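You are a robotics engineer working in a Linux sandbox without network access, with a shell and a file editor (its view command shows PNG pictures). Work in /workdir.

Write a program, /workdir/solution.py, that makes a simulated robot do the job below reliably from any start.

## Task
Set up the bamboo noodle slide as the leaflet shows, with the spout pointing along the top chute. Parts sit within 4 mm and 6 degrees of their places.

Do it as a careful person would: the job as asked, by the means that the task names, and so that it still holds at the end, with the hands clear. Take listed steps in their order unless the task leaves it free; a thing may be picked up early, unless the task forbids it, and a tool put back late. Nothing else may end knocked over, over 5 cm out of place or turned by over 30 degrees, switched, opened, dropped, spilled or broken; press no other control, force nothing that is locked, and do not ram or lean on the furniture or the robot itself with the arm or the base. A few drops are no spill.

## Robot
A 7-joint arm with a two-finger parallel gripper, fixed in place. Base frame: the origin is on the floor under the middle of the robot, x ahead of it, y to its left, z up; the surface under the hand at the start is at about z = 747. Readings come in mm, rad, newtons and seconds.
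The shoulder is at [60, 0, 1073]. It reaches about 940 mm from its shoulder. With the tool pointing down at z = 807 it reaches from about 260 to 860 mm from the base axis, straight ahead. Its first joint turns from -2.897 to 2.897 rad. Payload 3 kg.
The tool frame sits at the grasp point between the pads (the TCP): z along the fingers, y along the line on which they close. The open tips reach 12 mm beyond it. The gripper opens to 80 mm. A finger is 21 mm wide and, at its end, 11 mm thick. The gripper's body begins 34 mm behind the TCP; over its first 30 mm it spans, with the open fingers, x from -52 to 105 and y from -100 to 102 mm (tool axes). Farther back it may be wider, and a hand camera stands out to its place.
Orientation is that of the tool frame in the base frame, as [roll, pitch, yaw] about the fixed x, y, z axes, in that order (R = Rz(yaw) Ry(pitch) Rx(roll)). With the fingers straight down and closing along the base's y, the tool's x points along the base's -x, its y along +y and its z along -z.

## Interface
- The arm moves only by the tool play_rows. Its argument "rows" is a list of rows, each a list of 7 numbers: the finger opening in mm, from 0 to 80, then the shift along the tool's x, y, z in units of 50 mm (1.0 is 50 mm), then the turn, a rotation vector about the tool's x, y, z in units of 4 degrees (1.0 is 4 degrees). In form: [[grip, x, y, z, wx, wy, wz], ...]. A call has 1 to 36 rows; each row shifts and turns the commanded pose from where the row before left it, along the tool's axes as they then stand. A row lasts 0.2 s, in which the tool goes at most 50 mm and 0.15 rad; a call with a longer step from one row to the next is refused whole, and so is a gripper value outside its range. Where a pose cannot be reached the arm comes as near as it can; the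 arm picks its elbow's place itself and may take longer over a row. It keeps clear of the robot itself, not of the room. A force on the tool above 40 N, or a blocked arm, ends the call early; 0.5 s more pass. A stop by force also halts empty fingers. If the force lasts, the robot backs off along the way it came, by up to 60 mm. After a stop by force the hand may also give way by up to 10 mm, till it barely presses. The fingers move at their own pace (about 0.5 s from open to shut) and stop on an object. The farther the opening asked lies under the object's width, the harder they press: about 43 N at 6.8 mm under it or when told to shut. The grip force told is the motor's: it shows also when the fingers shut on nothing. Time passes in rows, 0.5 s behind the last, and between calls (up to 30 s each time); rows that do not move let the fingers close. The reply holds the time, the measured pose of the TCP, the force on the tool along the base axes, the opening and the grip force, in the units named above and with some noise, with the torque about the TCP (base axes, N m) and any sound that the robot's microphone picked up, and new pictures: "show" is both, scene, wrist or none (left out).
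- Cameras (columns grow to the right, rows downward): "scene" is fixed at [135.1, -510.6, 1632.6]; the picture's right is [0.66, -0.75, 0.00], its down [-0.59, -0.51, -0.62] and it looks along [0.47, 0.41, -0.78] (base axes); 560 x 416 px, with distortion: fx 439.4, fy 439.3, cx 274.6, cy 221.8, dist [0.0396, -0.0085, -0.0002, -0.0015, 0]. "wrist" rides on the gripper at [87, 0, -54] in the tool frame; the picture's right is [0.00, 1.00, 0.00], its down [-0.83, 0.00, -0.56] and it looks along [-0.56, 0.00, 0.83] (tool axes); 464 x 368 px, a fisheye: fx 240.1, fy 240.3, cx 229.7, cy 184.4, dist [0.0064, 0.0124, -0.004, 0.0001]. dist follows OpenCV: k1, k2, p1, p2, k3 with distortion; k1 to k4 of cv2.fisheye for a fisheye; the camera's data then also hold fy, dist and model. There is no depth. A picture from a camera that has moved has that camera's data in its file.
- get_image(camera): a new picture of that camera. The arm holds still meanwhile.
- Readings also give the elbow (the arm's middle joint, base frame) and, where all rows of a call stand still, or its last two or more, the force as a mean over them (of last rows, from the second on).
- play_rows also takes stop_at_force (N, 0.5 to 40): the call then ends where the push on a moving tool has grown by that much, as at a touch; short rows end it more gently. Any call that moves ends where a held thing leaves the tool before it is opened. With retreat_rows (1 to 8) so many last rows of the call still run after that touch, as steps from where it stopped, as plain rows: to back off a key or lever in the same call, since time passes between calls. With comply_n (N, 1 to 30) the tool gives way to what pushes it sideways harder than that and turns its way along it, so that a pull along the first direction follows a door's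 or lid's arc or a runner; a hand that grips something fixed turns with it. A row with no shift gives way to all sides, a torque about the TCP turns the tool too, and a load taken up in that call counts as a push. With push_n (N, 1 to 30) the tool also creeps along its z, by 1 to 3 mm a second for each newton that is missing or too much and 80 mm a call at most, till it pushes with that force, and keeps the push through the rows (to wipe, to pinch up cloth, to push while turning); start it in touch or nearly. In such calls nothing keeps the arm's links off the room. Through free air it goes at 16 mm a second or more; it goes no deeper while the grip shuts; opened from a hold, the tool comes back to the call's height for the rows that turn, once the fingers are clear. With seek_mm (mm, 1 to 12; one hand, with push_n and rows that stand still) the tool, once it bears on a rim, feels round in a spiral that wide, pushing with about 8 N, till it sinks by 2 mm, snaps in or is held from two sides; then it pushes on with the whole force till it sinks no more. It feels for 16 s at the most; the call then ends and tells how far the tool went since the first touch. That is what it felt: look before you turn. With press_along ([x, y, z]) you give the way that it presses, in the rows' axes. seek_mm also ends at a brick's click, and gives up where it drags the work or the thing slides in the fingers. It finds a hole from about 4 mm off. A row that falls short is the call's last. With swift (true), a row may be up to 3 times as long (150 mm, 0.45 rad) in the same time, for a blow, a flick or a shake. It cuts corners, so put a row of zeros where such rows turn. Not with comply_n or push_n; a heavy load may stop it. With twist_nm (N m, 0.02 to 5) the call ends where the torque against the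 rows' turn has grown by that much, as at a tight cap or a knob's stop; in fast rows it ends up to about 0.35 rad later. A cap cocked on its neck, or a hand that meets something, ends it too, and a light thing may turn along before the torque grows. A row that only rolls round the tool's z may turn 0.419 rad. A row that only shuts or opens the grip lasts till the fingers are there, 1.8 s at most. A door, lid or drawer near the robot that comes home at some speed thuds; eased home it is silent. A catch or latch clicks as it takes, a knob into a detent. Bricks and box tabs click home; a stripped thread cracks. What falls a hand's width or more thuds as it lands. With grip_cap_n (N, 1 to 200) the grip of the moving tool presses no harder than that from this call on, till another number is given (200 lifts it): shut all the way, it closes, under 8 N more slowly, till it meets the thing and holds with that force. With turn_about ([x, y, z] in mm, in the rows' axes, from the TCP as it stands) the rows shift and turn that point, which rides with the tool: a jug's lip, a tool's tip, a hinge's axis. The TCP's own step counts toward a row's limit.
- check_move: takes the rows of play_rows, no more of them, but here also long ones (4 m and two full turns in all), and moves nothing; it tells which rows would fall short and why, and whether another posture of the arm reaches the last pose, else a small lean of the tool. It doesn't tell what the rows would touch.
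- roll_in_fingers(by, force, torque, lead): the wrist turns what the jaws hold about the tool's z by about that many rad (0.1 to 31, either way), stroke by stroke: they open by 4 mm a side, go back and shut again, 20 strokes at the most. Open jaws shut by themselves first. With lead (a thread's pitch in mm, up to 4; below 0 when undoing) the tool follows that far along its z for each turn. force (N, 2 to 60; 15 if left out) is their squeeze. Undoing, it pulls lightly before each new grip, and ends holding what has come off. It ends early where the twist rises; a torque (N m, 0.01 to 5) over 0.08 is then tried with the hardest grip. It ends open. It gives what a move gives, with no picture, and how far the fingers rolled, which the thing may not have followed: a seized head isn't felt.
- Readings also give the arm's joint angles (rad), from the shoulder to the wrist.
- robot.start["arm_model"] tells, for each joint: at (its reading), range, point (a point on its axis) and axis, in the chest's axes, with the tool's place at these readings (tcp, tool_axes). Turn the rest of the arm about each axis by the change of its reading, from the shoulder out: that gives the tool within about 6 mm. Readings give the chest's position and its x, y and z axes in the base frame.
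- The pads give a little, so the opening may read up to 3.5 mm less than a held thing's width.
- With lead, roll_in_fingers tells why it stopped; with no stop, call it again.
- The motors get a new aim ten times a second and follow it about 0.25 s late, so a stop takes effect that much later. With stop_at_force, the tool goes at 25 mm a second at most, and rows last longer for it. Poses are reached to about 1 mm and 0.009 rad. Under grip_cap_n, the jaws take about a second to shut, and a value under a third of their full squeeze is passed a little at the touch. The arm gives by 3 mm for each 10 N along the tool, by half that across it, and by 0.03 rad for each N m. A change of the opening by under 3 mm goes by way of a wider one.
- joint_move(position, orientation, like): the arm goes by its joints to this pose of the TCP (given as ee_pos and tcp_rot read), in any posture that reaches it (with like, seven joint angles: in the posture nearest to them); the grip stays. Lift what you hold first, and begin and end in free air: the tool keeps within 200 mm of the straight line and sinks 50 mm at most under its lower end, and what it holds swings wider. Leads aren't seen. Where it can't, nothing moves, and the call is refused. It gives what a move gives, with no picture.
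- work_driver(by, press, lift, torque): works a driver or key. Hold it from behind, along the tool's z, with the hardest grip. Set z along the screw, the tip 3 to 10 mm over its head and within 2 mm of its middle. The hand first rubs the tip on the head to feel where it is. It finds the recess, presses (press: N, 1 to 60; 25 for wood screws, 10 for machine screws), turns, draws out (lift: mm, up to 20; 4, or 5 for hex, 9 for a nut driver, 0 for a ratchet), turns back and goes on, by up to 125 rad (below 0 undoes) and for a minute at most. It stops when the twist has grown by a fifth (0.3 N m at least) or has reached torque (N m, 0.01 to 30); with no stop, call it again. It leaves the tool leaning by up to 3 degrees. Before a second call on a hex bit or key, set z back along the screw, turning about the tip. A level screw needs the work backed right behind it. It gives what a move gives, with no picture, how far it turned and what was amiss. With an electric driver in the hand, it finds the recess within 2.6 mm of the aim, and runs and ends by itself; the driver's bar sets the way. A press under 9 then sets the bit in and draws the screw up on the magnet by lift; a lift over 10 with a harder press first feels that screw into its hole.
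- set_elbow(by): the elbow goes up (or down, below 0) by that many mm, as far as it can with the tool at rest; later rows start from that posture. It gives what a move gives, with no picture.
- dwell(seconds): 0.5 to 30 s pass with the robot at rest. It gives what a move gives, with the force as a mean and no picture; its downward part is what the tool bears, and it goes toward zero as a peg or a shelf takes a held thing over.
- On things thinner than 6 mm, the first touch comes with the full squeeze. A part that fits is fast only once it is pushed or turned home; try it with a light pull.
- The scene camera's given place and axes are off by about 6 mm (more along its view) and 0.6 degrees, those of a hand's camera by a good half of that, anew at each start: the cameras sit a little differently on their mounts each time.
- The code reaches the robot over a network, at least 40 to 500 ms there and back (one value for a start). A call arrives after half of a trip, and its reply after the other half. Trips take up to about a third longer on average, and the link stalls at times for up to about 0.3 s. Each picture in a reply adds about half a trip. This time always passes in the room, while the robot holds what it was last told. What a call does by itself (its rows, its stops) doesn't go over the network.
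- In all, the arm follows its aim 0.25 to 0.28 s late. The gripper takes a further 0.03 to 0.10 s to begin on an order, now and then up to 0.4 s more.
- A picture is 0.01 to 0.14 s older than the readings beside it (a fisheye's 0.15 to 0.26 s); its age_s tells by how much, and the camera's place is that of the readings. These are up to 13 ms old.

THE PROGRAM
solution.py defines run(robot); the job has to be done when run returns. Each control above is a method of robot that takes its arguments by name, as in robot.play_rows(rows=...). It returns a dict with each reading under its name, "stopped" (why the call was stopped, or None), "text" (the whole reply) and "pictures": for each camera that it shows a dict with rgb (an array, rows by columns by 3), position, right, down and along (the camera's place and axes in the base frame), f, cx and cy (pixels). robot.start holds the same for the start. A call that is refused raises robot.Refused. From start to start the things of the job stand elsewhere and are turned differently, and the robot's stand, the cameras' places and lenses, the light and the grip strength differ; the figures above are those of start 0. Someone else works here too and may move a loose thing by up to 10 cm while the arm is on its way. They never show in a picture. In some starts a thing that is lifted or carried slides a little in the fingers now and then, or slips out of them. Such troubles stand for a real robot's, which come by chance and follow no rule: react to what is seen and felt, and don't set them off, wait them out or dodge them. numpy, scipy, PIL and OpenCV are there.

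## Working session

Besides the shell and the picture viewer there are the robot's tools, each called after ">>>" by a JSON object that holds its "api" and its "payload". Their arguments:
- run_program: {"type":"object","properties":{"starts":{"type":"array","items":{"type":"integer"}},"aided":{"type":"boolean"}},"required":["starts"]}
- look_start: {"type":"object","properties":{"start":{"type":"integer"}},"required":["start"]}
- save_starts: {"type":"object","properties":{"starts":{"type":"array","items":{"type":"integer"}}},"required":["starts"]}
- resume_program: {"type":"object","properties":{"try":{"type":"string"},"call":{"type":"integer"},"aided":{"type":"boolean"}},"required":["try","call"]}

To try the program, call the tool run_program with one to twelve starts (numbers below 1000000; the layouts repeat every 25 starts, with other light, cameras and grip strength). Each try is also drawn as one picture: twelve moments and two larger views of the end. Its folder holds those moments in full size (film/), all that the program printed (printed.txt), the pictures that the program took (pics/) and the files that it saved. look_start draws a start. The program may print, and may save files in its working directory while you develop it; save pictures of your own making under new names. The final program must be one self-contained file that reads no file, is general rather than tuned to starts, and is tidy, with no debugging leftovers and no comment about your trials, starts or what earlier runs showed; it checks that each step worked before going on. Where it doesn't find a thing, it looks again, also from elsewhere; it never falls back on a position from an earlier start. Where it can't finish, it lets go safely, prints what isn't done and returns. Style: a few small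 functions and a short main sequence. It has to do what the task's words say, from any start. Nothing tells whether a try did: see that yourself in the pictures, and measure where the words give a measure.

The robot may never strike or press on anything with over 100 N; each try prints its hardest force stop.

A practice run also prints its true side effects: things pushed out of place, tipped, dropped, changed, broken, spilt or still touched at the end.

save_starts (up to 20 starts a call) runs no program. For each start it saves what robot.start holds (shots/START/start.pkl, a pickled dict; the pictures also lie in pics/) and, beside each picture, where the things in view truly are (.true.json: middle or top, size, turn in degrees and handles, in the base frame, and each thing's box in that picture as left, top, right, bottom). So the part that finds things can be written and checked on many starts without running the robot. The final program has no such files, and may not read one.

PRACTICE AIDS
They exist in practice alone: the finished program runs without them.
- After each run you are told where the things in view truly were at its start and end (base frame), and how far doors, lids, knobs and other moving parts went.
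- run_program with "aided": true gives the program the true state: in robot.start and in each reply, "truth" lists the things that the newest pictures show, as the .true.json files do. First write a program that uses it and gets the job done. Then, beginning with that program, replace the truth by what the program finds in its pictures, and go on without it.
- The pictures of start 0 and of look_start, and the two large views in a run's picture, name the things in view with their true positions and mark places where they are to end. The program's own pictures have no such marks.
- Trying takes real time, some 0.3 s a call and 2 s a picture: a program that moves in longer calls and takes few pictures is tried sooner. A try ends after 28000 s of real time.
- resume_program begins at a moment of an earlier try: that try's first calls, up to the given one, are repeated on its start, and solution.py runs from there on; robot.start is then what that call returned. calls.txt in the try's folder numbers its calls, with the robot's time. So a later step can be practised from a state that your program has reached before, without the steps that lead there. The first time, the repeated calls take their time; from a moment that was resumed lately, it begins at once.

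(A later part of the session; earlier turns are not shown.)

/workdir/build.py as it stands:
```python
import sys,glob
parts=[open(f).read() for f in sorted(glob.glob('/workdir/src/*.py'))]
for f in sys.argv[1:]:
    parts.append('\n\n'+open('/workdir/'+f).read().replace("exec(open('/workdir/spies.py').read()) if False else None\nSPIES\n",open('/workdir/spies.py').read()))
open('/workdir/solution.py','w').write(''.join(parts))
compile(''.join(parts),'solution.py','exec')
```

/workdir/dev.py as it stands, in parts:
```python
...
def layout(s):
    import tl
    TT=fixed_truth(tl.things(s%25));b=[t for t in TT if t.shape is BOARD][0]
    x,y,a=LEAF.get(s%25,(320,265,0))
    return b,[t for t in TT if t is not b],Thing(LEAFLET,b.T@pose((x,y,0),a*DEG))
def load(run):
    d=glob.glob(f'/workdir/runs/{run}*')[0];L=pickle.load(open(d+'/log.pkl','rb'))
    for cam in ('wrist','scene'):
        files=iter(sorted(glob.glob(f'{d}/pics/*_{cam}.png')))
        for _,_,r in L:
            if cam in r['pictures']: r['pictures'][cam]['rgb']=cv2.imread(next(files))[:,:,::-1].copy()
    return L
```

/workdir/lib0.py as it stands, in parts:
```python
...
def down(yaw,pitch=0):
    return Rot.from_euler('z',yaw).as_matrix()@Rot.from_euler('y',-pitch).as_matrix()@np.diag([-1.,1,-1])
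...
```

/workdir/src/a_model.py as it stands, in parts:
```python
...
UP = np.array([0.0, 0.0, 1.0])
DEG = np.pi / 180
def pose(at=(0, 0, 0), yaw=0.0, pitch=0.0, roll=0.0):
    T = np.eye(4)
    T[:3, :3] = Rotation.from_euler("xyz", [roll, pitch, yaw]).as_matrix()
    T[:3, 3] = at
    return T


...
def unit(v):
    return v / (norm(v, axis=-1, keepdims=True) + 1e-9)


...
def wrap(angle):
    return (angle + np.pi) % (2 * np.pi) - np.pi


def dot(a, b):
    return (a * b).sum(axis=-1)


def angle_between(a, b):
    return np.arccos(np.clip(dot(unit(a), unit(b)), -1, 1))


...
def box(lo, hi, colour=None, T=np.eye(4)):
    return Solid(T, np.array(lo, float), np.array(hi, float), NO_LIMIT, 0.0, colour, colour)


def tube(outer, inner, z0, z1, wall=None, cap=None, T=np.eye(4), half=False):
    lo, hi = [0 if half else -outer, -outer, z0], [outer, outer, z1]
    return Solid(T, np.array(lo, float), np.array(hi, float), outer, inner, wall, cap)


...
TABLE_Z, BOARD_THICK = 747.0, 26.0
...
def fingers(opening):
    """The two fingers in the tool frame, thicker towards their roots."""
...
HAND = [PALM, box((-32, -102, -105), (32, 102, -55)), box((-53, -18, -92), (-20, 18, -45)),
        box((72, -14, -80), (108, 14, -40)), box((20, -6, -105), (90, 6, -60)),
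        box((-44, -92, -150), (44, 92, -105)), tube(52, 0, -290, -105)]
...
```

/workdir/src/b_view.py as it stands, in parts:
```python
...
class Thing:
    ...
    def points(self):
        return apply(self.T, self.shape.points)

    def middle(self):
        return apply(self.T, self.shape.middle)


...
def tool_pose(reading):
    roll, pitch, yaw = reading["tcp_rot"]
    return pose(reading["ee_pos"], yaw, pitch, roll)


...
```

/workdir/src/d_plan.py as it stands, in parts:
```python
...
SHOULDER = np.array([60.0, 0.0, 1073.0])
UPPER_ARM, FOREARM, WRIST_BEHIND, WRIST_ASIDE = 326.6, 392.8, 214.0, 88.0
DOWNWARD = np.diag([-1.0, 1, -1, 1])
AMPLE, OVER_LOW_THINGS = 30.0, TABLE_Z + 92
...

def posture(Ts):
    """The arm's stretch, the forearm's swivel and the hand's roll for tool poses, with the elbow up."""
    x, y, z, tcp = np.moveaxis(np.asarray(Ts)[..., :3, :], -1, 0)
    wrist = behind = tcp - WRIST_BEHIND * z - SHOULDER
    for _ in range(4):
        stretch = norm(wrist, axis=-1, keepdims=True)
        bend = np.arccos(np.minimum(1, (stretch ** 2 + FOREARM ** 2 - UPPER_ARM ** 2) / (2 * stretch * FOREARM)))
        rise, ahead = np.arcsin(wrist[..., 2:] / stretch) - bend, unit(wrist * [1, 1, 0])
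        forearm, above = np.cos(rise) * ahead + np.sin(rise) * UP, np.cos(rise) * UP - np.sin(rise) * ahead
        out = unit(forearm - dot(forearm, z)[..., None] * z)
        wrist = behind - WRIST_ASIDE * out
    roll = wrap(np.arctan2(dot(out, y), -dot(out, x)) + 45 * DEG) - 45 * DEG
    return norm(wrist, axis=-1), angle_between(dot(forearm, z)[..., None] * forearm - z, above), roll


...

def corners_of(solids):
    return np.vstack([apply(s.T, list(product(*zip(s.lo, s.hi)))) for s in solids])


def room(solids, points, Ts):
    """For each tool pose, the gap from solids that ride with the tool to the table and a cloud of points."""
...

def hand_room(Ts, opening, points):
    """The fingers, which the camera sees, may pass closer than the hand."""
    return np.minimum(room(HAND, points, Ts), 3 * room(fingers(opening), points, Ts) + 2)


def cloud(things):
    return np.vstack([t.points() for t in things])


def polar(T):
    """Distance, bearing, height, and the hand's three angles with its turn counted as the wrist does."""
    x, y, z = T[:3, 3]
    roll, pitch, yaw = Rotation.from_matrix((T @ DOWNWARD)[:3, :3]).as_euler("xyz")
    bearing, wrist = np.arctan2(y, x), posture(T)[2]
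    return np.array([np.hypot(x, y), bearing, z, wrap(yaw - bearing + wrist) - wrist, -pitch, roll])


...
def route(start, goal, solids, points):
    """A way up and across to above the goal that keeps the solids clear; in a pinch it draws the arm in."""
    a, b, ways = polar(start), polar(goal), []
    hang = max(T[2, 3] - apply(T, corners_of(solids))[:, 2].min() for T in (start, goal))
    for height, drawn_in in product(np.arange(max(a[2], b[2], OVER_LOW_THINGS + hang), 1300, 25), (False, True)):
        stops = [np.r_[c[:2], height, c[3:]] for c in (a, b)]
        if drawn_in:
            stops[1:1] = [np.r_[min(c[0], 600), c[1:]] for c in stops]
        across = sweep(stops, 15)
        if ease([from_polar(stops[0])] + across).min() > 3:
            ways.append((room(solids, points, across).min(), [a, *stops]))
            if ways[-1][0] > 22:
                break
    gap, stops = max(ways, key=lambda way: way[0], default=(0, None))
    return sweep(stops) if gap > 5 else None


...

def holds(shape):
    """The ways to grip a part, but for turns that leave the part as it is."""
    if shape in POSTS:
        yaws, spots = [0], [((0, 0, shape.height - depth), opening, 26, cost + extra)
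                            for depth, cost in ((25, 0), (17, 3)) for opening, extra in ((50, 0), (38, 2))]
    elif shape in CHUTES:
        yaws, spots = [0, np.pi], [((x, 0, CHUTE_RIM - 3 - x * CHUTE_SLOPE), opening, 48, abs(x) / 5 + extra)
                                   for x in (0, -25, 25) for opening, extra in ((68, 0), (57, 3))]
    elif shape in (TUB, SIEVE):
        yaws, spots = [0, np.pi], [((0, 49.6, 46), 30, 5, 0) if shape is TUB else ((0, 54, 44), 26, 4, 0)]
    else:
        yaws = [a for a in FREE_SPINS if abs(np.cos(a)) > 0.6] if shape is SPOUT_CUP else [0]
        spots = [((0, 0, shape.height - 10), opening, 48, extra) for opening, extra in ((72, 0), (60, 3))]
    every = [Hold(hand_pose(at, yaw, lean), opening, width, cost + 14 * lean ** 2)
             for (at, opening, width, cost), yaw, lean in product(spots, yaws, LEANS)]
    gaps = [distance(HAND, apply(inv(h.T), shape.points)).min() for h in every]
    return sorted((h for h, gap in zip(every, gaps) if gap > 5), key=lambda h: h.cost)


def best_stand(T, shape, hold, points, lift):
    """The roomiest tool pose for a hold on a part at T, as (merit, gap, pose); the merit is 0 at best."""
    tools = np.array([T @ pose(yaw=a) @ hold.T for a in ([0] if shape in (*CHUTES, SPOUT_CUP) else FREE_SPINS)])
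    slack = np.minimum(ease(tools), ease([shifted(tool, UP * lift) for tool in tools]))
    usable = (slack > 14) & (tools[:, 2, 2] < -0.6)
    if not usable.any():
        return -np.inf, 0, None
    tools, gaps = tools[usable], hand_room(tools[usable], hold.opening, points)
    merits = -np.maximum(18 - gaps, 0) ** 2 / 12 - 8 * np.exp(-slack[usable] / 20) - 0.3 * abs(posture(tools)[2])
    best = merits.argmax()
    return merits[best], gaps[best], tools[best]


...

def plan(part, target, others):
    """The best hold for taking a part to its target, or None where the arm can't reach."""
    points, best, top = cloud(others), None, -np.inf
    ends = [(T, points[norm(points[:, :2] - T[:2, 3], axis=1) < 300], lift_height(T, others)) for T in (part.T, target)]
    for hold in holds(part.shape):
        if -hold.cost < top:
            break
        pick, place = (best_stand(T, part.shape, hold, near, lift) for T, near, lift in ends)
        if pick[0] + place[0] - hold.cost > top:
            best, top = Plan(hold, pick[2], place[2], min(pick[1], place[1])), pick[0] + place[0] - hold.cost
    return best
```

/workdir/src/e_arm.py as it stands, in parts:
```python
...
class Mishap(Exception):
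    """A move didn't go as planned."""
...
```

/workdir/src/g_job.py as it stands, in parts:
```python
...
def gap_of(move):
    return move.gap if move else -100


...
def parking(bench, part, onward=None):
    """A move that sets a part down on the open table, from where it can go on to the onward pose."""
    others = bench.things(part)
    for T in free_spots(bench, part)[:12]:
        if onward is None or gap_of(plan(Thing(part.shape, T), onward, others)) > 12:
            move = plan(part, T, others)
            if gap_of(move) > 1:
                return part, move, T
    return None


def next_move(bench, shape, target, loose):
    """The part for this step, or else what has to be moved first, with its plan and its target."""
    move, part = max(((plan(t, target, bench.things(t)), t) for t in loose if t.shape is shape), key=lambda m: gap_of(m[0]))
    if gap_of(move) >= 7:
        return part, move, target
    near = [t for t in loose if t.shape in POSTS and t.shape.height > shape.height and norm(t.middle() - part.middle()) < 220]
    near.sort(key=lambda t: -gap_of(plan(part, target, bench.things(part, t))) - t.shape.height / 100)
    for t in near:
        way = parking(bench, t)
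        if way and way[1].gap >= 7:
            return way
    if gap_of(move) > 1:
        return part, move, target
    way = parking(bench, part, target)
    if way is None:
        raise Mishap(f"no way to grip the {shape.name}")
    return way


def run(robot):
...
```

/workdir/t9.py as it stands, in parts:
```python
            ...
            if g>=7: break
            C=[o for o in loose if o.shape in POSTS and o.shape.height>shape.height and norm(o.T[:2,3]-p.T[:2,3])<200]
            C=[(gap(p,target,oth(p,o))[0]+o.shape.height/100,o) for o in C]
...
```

```bash
cd /workdir && sed -n '/^CARRY dipping/,$p' runs/012_start0/trace.txt | cut -c1-200 | head -70; ls runs/012_start0/film; cp runs/012_start0/film/$(ls runs/012_start0/film | grep -v wrist | tail -1) v/a.png
```

```text
CARRY dipping cup from [382.6 178.3  -0. ] to [-20.   3.   8.] gap 20 pick [-3.5 12. ] place [67.9 12. ] open 72 cost 0.6
  #47 n21  [ 769.9 -383.5  878.4] F [ 0.7 -0.3  0.5] w 71.6   
  #48 n4  [ 768.  -382.8  847.3] F [0.2 0.3 0.1] w 71.6 pic25  
    sight 0.96/160 est-true [2.  0.5 0.5] tilt 0.0/0
  #49 n3  [ 770.3 -381.9  820.3] F [-0.4  0.8  0.2] w 71.6 pic26  
    sight 0.95/161 est-true [ 2.3 -0.4  0.5] tilt 0.0/0
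  #50 n9 {'stop_at_force': 8} [ 771.1 -383.1  792.9] F [ 0.  -0.4 -0.1] w 71.6 pic27  
    sight 0.92/158 est-true [ 3.1 -0.5  0.5] tilt 0.0/0
  #51 n1  [ 771.5 -382.9  792.9] F [-1.   0.3 -0.3] w 46.5   
  #52 n4  [ 770.8 -381.4  822.5] F [ 0.2 -0.7  0.1] w 46.5   
  #53 n25  [596.4  19.2 883.1] F [ 1.  -0.9 -0.6] w 46.5   
  #54 n4  [597.7  21.3 834.8] F [-0.1 -0.3 -0.9] w 46.5 pic28  
    measure 0.96/156 d [ 1.3 -0.6 -1.5 -0.4 -0.5  0.1] est-true [0.7 1.  0.6] tilt 0.8/1 | board 0.96 [ 0.1 -0.2 -0.1 -0.   0.2  0.1]
  #55 n3  [595.1  22.1 826.3] F [-0.7  0.  -0.3] w 46.5 pic29  
    measure 0.96/158 d [ 0.3  0.2 -0.1 -0.1 -0.1  0. ] est-true [0.8 1.2 1.2] tilt 0.3/1 | board 0.96 [ 0.2 -0.3 -0.1  0.   0.3  0.1]
  #56 n16 {'stop_at_force': 4} [593.3  21.7 817.4] F [0.4 0.3 0.7] w 46.5  stopped in row 8: the force on the tool changed by as much as was asked; the commanded pose now lies on the row's line, as fa
  #57 n10 {'push_n': 8, 'seek_mm': 4} [594.8  22.5 801. ] F [-1.1  0.2  0.1] w 46.5  stopped in row 10: it sank and bears again, or is held from two sides; the commanded pose is now the measured one [
    insert True [0.  0.6 1.3]
  #58 n1  [594.8  22.6 801. ] F [-0.2 -0.8 -0.4] w 72.2   
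  #59 n7  [594.8  24.  856.9] F [0.5 0.  0.2] w 72.2 pic30  
    sight 0.84/134 est-true [0.5 1.2 0.5] tilt 0.0/0
CARRY dipping cup from [420.5  29.5  -0. ] to [60.  3.  8.] gap 24 pick [-6.  0.] place [-24.4   0. ] open 72 cost 0.0
  #60 n18  [ 622.2 -418.9  856.6] F [-0.1 -0.1  0.1] w 72.2   
  #61 n3  [ 620.5 -420.6  847.2] F [ 0.4  0.5 -0.3] w 72.2 pic31  
    sight 0.86/156 est-true [0.9 0.4 0.5] tilt 0.0/0
  #62 n3  [ 620.9 -421.6  820.9] F [ 0.   0.8 -0.1] w 72.2 pic32  
    sight 0.88/159 est-true [1.4 0.5 0.5] tilt 0.0/0
  #63 n10 {'stop_at_force': 8} [ 620.9 -421.6  790.3] F [0.2 0.3 0.9] w 72.2 pic33  
    sight 0.87/160 est-true [ 2.  -0.1  0.5] tilt 0.0/0
  #64 n3 {'stop_at_force': 8} [ 621.6 -420.6  791.7] F [-0.3 -0.5 -0.1] w 72.2   
  #65 n1  [ 621.5 -420.8  791.7] F [ 1.1 -1.1 -0.8] w 47.0   
  #66 n4  [ 622.  -421.8  821.9] F [ 0.3  0.3 -0.7] w 47.0   
  #67 n14  [593.7 -58.  881.8] F [-0.6  0.1  0.3] w 47.0   
  #68 n4  [594.5 -61.3 832.3] F [-0.3 -0.7 -0.9] w 47.0 pic34  
    measure 0.90/145 d [ 1.4  1.5 -1.2 -0.3 -0.4 -0. ] est-true [1.7 0.3 1.4] tilt 0.2/0 | board 0.96 [-0.3  0.4 -0.2  0.2 -0.1 -0. ]
  #69 n3  [594.9 -61.4 824.6] F [-0.7  0.1  0.3] w 47.0 pic35  
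    measure 0.84/147 d [ 0.4 -0.5  0.1 -0.1 -0.1 -0. ] est-true [ 1.5 -0.   1.5] tilt 0.3/0 | board 0.95 [-0.2  0.2 -0.3  0.2 -0.1 -0. ]
  #70 n16 {'stop_at_force': 4} [595.4 -61.  799.5] F [-0.9  0.3  0.7] w 47.0  stopped in row 16: the force on the tool changed by as much as was asked; the commanded pose now lies on the row's line, a
    insert True [ 0.  -0.1  1.1]
  #71 n1  [595.4 -61.  799.6] F [0.1 0.2 0. ] w 72.2   
  #72 n7  [595.2 -61.4 853.8] F [-0.2  0.2  1. ] w 72.2 pic36  
    sight 0.70/133 est-true [1.4 0.4 0.5] tilt 0.0/0
CARRY shortest post from [ -4.1 270.6   0. ] to [-20. -70.   8.] gap 16 pick [179.7 -12. ] place [-52.4 -12. ] open 50 cost 0.6
  #73 n33  [862.1   4.4 952.6] F [ 0.  -0.3  0.5] w 49.7   
  #74 n6  [862.8   1.8 845.5] F [0.3 0.7 0.4] w 49.7 pic37  
    sight 0.70/115 est-true [ 0.1 -0.2  0. ] tilt 0.0/0
  #75 n3  [863.4   4.4 823.6] F [-0.2 -0.3  1.2] w 49.7 pic38  ['the forearm leant on something, up to 11 N']
    sight 0.69/114 est-true [-0.1  0.   0. ] tilt 0.0/0
  #76 n10 {'stop_at_force': 8} [867.6   5.3 826.3] F [ 0.4 -0.3 -0.2] w 49.7 pic39 stopped in row 4: the arm was blocked (forearm on something outside); the commanded pose is now the measured one ['th
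Traceback (most recent call last):
  File "solution.py", line 1145, in run
    try: _run(REC)
         ~~~~^^^^^
  File "solution.py", line 1088, in run
    carry(arm, bench, *next_move(bench, shape, bench.board.T @ spot, [t for t in bench.parts if t not in placed]))
    ~~~~~^^^^^^^^^^^^^^^^^^^^^^^^^^^^^^^^^^^^^^^^^^^^^^^^^^^^^^^^^^^^^^^^^^^^^^^^^^^^^^^^^^^^^^^^^^^^^^^^^^^^^^^^^
  File "solution.py", line 1129, in g
    r=f(*a,**k)
  File "solution.py", line 1023, in carry
    held = pick(arm, bench, part, move)
  File "solution.py", line 972, in pick
    sight(part, arm.look(part.T @ grip, 4, stop_at_force=8), bench)
                ~~~~~~~~^^^^^^^^^^^^^^^^^^^^^^^^^^^^^^^^^^^
  File "solution.py", line 816, in look
    self.follow([] if goal is None else self.line(goal, step), still=2, show="wrist", **options)
    ~~~~~~~~~~~^^^^^^^^^^^^^^^^^^^^^^^^^^^^^^^^^^^^^^^^^^^^^^^^^^^^^^^^^^^^^^^^^^^^^^^^^^^^^^^^^
  File "solution.py", line 809, in follow
    raise Mishap(why)
<run_path>.Mishap: stopped in row 4: the arm was blocked (forearm on something outside); the commanded pose is now the measured one

00_0s.png
01_13s.png
02_32s.png
03_69s.png
04_84s.png
05_105s.png
06_120s.png
07_144s.png
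08_163s.png
09_183s.png
10_220s.png
11_239s.png
```

```bash
cd /workdir && python - <<'EOF'
from dev import *
im=cv2.imread('runs/012_start0/film/11_239s.png');print(im.shape)
cv2.imwrite('v/a.png',cv2.resize(im[0:300,130:480],None,fx=2.5,fy=2.5,interpolation=cv2.INTER_CUBIC))
L=load('012')
for k in (73,74,75,76): print(np.degrees(L[k][2]['joint angles']),L[k][2]['elbow'])
print(L[76][2]['text'][-400:])
EOF
```

```text
(400, 640, 3)
[  -7.51   48.99   12.09   65.89  -11.17   54.6  -174.98] [351.2, -20.7, 1219.4]
[  -7.51   57.58   11.52   66.81  -12.78   44.92 -174.12] [368.9, -24.0, 1174.0]
[  -6.99   59.82   11.     66.41  -13.41   42.63 -173.38] [373.0, -21.3, 1162.8]
[  -6.02   59.59    9.63   66.41  -11.69   41.31 -173.89] [370.3, -20.3, 1166.1]
70.3, -20.3, 1166.1]
joints allow a turn about the tool's z of: [5.585, -0.698]
the forearm leant on something, up to 45 N
chest position: [-0.0, 0.0, 1073.0]
chest axes: [[1.0, 0.0, 0.0], [0.0, 1.0, 0.0], [0.0, 0.0, 1.0]]
hardest press of base, trunk or arm so far: 45 N
stops so far: 1
stopped in row 4: the arm was blocked (forearm on something outside); the commanded pose is now the measured one
```

View /workdir/v/a.png

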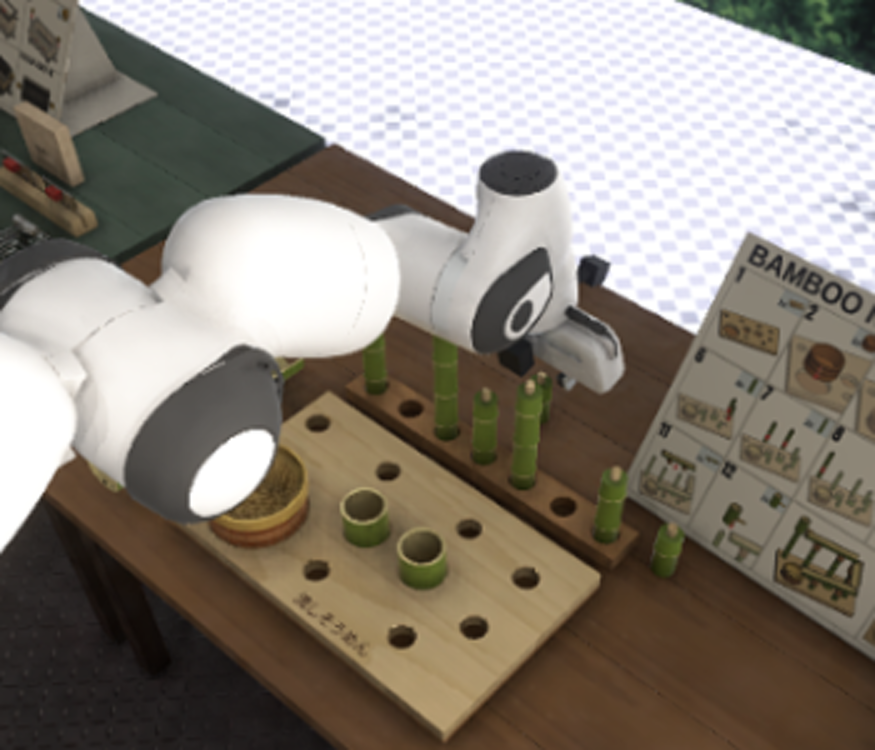

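```bash
cd /workdir && python - <<'EOF'
s=open('src/d_plan.py').read()
a=s.index('def posture');b=s.index('def corners_of')
s=s[:a]+'''Posture = namedtuple("Posture", "stretch swivel roll wrist")


def posture(Ts):
    """For tool poses, with the elbow up: the arm's stretch, the forearm's swivel, the hand's roll, the wrist's pose."""
    x, y, z, tcp = np.moveaxis(np.asarray(Ts)[..., :3, :], -1, 0)
    wrist = behind = tcp - WRIST_BEHIND * z - SHOULDER
    for _ in range(4):
        stretch = norm(wrist, axis=-1, keepdims=True)
        bend = np.arccos(np.minimum(1, (stretch ** 2 + FOREARM ** 2 - UPPER_ARM ** 2) / (2 * stretch * FOREARM)))
        rise, ahead = np.arcsin(wrist[..., 2:] / stretch) - bend, unit(wrist * [1, 1, 0])
        forearm, above = np.cos(rise) * ahead + np.sin(rise) * UP, np.cos(rise) * UP - np.sin(rise) * ahead
        out = unit(forearm - dot(forearm, z)[..., None] * z)
        wrist = behind - WRIST_ASIDE * out
    left, frames = np.cross(out, z), np.array(Ts)
    frames[..., :3, :] = np.stack([forearm, left, np.cross(forearm, left), wrist + SHOULDER], -1)
    roll = wrap(np.arctan2(dot(out, y), -dot(out, x)) + 45 * DEG) - 45 * DEG
    return Posture(norm(wrist, axis=-1), angle_between(frames[..., :3, 2], above), roll, frames)


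def ease(Ts):
    """Room left to the arm's nearest limit, in degrees or the like."""
    stretch, swivel, roll, _ = posture(Ts)
    return np.min([(719 - stretch) * 1.5, stretch - 250, 75 - swivel / DEG, 158 - abs(roll / DEG + 45)], axis=0)


'''+s[b:]
s=s.replace('''    """The fingers, which the camera sees, may pass closer than the hand."""
    return np.minimum(room(HAND, points, Ts), 3 * room(fingers(opening), points, Ts) + 2)''','''    """The fingers, which the camera sees, may pass closer than the hand; the forearm needs more room."""
    return np.min([3 * room(fingers(opening), points, Ts) + 2, room(HAND, points, Ts), forearm_room(Ts, points)], axis=0)''')
s=s.replace('''def hand_room''','''def forearm_room(Ts, points):
    return room(WRIST_AND_FOREARM, points[points[:, 2] > OVER_LOW_THINGS - 20], posture(Ts).wrist)


def hand_room''')
s=s.replace("posture(T)[2]","posture(T).roll").replace("posture(tools)[2]","posture(tools).roll")
s=s.replace("ways.append((room(solids, points, across).min(),","ways.append((min(room(solids, points, across).min(), forearm_room(across, points).min()),")
s=s.replace("DOWNWARD = ","WRIST_AND_FOREARM = [tube(66, 0, -140, 65, T=pose(roll=90 * DEG)), box((-300, -70, -66), (0, 140, 66))]\nDOWNWARD = ")
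s=s.replace("points[norm(points[:, :2] - T[:2, 3], axis=1) < 300]","points[norm(points[:, :2] - T[:2, 3], axis=1) < 200 + 2 * (points[:, 2] - TABLE_Z)]")
open('src/d_plan.py','w').write(s)
EOF
python - <<'EOF'
import os;os.chdir('/workdir')
from dev import *
L=load('012');b,P,leaf=layout(0)
for k in (73,74,75,76):
    T=tool_pose(L[k][2]);print(forearm_room([T],cloud(P)),posture(T).wrist[:3].round(2).tolist())
EOF
sed -i 's/o.shape.height>shape.height and norm(o.T\[:2,3\]-p.T\[:2,3\])<200/o.shape.height>shape.height and norm(o.T[:2,3]-p.T[:2,3])<330/' t9.py
export OMP_NUM_THREADS=1; (timeout 560 python t9.py 0 1 2 7 8 9 10 13 14 > /tmp/o1 & timeout 560 python t9.py 15 17 18 19 20 21 22 24 > /tmp/o2; wait); cat /tmp/o1 /tmp/o2
```

```text
[30.] [[0.98, -0.01, 0.21, 733.15], [0.01, 1.0, 0.0, 3.98], [-0.21, -0.0, 0.98, 1144.72]]
[11.32] [[0.93, 0.0, 0.37, 732.89], [0.0, 1.0, -0.0, 1.0], [-0.37, 0.0, 0.93, 1036.97]]
[-10.21] [[0.92, -0.01, 0.4, 731.77], [0.01, 1.0, 0.01, 4.04], [-0.4, -0.0, 0.92, 1013.9]]
[-10.32] [[0.92, -0.01, 0.4, 732.0], [0.01, 1.0, 0.0, 4.55], [-0.4, -0.0, 0.92, 1013.79]]
0 32 s shortest post:8/-0 | park tallest (-12) | long chute:11/-0 | short chute:9/-0
1 49 s park tallest (-17) | park tall (2) | short chute:9/-0 | long chute:11/-24
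2 53 s park tall (-3) | park tallest (-16) | long chute:-10/-0
7 53 s park tallest (-16) | park short (7) | shortest post:19/-40
8 40 s park tallest (-11) | shortest post:10/-12 | long chute:23/-33 | long chute:9/-0
9 48 s shortest post:13/-33 | park tallest (-22) | park short (-3) | park tall (3) | tall post:18/33 | short chute:11/-12 | long chute:9/-24
10 71 s park tall (-7) | park tall (-9) | park short (4) | shortest post:14/33 | long chute:9/-24
13 60 s park tallest (-6) | shortest post:14/-33 | park tall (-1) | long chute:9/-24
14 52 s park tallest (-13) | park short (4) | long chute:12/-0
15 32 s park tall (-17) | shortest post:19/-33 | park tallest (-3) | tallest post:30/33 | tallest post:30/33
17 45 s shortest post:9/-40 | park tall (-22) | park short (-2) | short post:17/33 | short post:30/-40 | long chute:NONE r945
18 44 s park tall (-9) | park tallest (-13) | long chute:2/-24
19 51 s park tall (-6) | shortest post:9/-40 | park tallest (-10) | long chute:7/-24
20 29 s shortest post:11/-0 | park tallest (-18) | long chute:11/12 | long chute:NONE r818
21 65 s park tall (2) | park tallest (-11) | park tall (6)
22 29 s dipping cup:4/24 | park tallest (-15)
24 71 s park tallest (-15) | park short (-1) | park tall (-2) | short chute:9/-0 | long chute:4/-24
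```

```bash
cd /workdir && python - <<'EOF'
s=open('src/d_plan.py').read()
s=s.replace('''def holds(shape):
    """The ways to grip a part, but for turns that leave the part as it is."""''','''def holds(shape, rough):
    """The ways to grip a part, but for turns that leave it as it is; rough ones only do to set it down."""''')
s=s.replace("for x in (0, -25, 25) for opening","for x in (0, -25, 25) + (-50, 50, -72, 72) * rough\n                                   for opening")
s=s.replace("def plan(part, target, others):","def plan(part, target, others, rough=False):").replace("holds(part.shape):","holds(part.shape, rough):")
open('src/d_plan.py','w').write(s)
s=open('src/g_job.py').read()
s=s.replace("move = plan(part, T, others)\n            if gap_of(move) > 1:","move = plan(part, T, others, rough=True)\n            if gap_of(move) > 1:")
s=s.replace("part.middle()) < 220]","part.middle()) < 330]")
s=s.replace('''    if gap_of(move) > 1:
        return part, move, target
    way = parking(bench, part, target)
    if way is None:
        raise Mishap(f"no way to grip the {shape.name}")
    return way''','''    way = parking(bench, part, target)
    if way and way[1].gap > gap_of(move) + 3:
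        return way
    if gap_of(move) > 1:
        return part, move, target
    raise Mishap(f"no way to grip the {shape.name}")''')
open('src/g_job.py','w').write(s)
EOF
python build.py wrap.py; cat > tr.py <<'EOF'
import sys,glob,re
for d in sorted(glob.glob(f'/workdir/runs/{sys.argv[1]}*')):
    print('==',d)
    for l in open(d+'/trace.txt'):
        l=l.rstrip()
        if l.startswith('  #'):
            if 'push_n' in l or ('stopped' in l and 'as much as was asked' not in l) or "['" in l: print(re.sub(r'; the commanded pose[^\[]*','',l)[:230])
        elif re.match(r'    (sight|measure)',l):
            if len(sys.argv)>2: print(l[:170])
        elif not re.match(r'    (board|leaflet|holder|\w+ post|tub|sieve|\w+ cup|\w+ chute) \[|\s+(File|~|\^)',l): print(l[:170])
EOF
```

```text
(no output)
```

>>> {"api": "run_program", "payload": {"starts": [0], "aided": true}}

```text
start 0: the program ran to its end; ended at 105 s after 25 calls; force stops 0; side effects: none; picture: runs/013_start0/film.png
truly, at the start (base frame, mm): socket board middle [591.0, 0.0, 760.0], turned -90.0 degrees; shortest bamboo post middle [861.0, 4.0, 782.0], turned -39.0 degrees; shortest bamboo post middle [776.0, -233.0, 782.0], turned -169.0 degrees; short bamboo post middle [759.0, 0.0, 809.0], turned -90.0 degrees; short bamboo post middle [760.0, -168.0, 809.0], turned -90.0 degrees; tall bamboo post middle [758.0, 168.0, 832.0], turned -90.0 degrees; tall bamboo post middle [759.0, -56.0, 832.0], turned -90.0 degrees; tallest bamboo post middle [759.0, 56.0, 857.0], turned -90.0 degrees; long bamboo chute middle [581.0, 264.0, 777.0], turned 2.0 degrees; short bamboo chute middle [608.0, 343.0, 776.0], turned -180.0 degrees; long bamboo chute middle [660.0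, 414.0, 777.0], turned 179.0 degrees; bamboo dipping cup middle [768.0, -383.0, 774.0], turned -85.0 degrees; bamboo dipping cup middle [620.0, -421.0, 774.0], turned 9.0 degrees; bamboo spout cup middle [498.0, -430.0, 786.0], turned -83.0 degrees; small cedar tub middle [521.0, -293.0, 772.0], turned -114.0 degrees; woven noodle sieve middle [678.0, -278.0, 768.0], turned -93.0 degrees
truly, at the end (base frame, mm): socket board middle [591.0, 0.0, 760.0], turned -90.0 degrees; shortest bamboo post middle [861.0, 4.0, 782.0], turned -39.0 degrees; shortest bamboo post middle [776.0, -233.0, 782.0], turned -169.0 degrees; short bamboo post middle [759.0, 0.0, 809.0], turned -90.0 degrees; short bamboo post middle [760.0, -168.0, 809.0], turned -90.0 degrees; tall bamboo post middle [758.0, 168.0, 832.0], turned -90.0 degrees; tall bamboo post middle [759.0, -56.0, 832.0], turned -90.0 degrees; tallest bamboo post middle [759.0, 56.0, 857.0], turned -90.0 degrees; long bamboo chute middle [581.0, 264.0, 777.0], turned 2.0 degrees; short bamboo chute middle [608.0, 343.0, 776.0], turned -180.0 degrees; long bamboo chute middle [660.0, 414.0, 777.0], turned 179.0 degrees; bamboo dipping cup middle [768.0, -383.0, 774.0], turned -85.0 degrees; bamboo dipping cup middle [620.0, -421.0, 774.0], turned 9.0 degrees; bamboo spout cup middle [498.0, -430.0, 786.0], turned -83.0 degrees; small cedar tub middle [560.0, -252.0, 772.0], turned -101.0 degrees; woven noodle sieve middle [678.0, -278.0, 768.0], turned -93.0 degrees
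^^^
  File "solution.py", line 1140, in g
    r=f(*a,**k)
  File "solution.py", line 1035, in carry
    insert(arm, align(arm, bench, part, held, move, target))
                ~~~~~^^^^^^^^^^^^^^^^^^^^^^^^^^^^^^^^^^^^^^
  File "solution.py", line 1008, in align
    view = arm.travel(shifted(move.place, above + UP * 8), bench.things(part))
  File "solution.py", line 835, in travel
    self.follow(way)
    ~~~~~~~~~~~^^^^^
  File "solution.py", line 820, in follow
    raise Mishap(why)
<run_path>.Mishap: stopped in row 7: the held thing left the tool; the commanded pose is now the measured one

cpu 36
```

```bash
cd /workdir && python tr.py 013 v | sed -n '/^CARRY shortest/,$p'
```

```text
(no output)
```

```bash
cd /workdir && sed -n '/^CARRY/,/^Trace/p' runs/013_start0/trace.txt | cut -c1-220; python - <<'EOF'
import os;os.chdir('/workdir')
from dev import *
L=load('013');print(L[-1][2]['text']);print([(i,r.get('finger_force')) for i,(_,_,r) in enumerate(L)][-5:])
EOF
```

```text
CARRY tub from [293.4 -69.6   0. ] to [-125.  -55.    8.] gap 29 pick [-6.5  0. ] place [ 1.5 -0. ] open 30 cost 0.0
  #19 n10  [ 547.4 -251.4  890.7] F [0.8 0.4 0.2] w 30.2   
  #20 n4  [ 548.  -250.5  848.1] F [ 0.1 -0.9 -0.1] w 30.2 pic10  
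    sight 1.01/190 est-true [ 1.  -0.3  0. ] tilt 0.0/0
  #21 n3  [ 547.6 -249.8  818.7] F [-0.7  0.2  0.4] w 30.2 pic11  
    sight 1.00/180 est-true [ 1.  -0.2  0. ] tilt 0.0/0
  #22 n9 {'stop_at_force': 8} [ 547.2 -251.4  793.9] F [ 0.9  0.6 -0.3] w 30.2 pic12  
    sight 0.98/170 est-true [ 1.1 -0.6  0. ] tilt 0.0/0
  #23 n1  [ 547.2 -251.4  793.9] F [-0.9 -0.3  0. ] w 3.8   
  #24 n4  [ 547.4 -251.6  824.2] F [-0.2  0.  -0.7] w 3.8   
  #25 n16  [ 570.6 -145.8  887.2] F [ 0.2 -0.2  0.1] w 0.0  stopped in row 7: the held thing left the tool; the commanded pose is now the measured one 
Traceback (most recent call last):
t: 104.4
ee_pos: [570.6, -145.8, 887.2]
tcp_rot: [-3.136, 0.002, 2.815]
wrist_force: [0.2, -0.2, 0.1]
moment: [-0.01, 0.0, 0.01]
gripper_width: 0.0
finger_force: 33.4
joint angles: [0.087, 0.253, -0.358, 2.29, 0.143, 0.618, -0.051]
elbow: [218.4, -13.7, 1358.0]
joints allow a turn about the tool's z of: [2.618, -3.84]
chest position: [0.1, 0.0, 1073.0]
chest axes: [[1.0, 0.0001, -0.0001], [-0.0001, 1.0, 0.0001], [0.0001, -0.0001, 1.0]]
stopped in row 7: the held thing left the tool; the commanded pose is now the measured one
[(21, 0.1), (22, 0.0), (23, 43.4), (24, 42.9), (25, 33.4)]
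```

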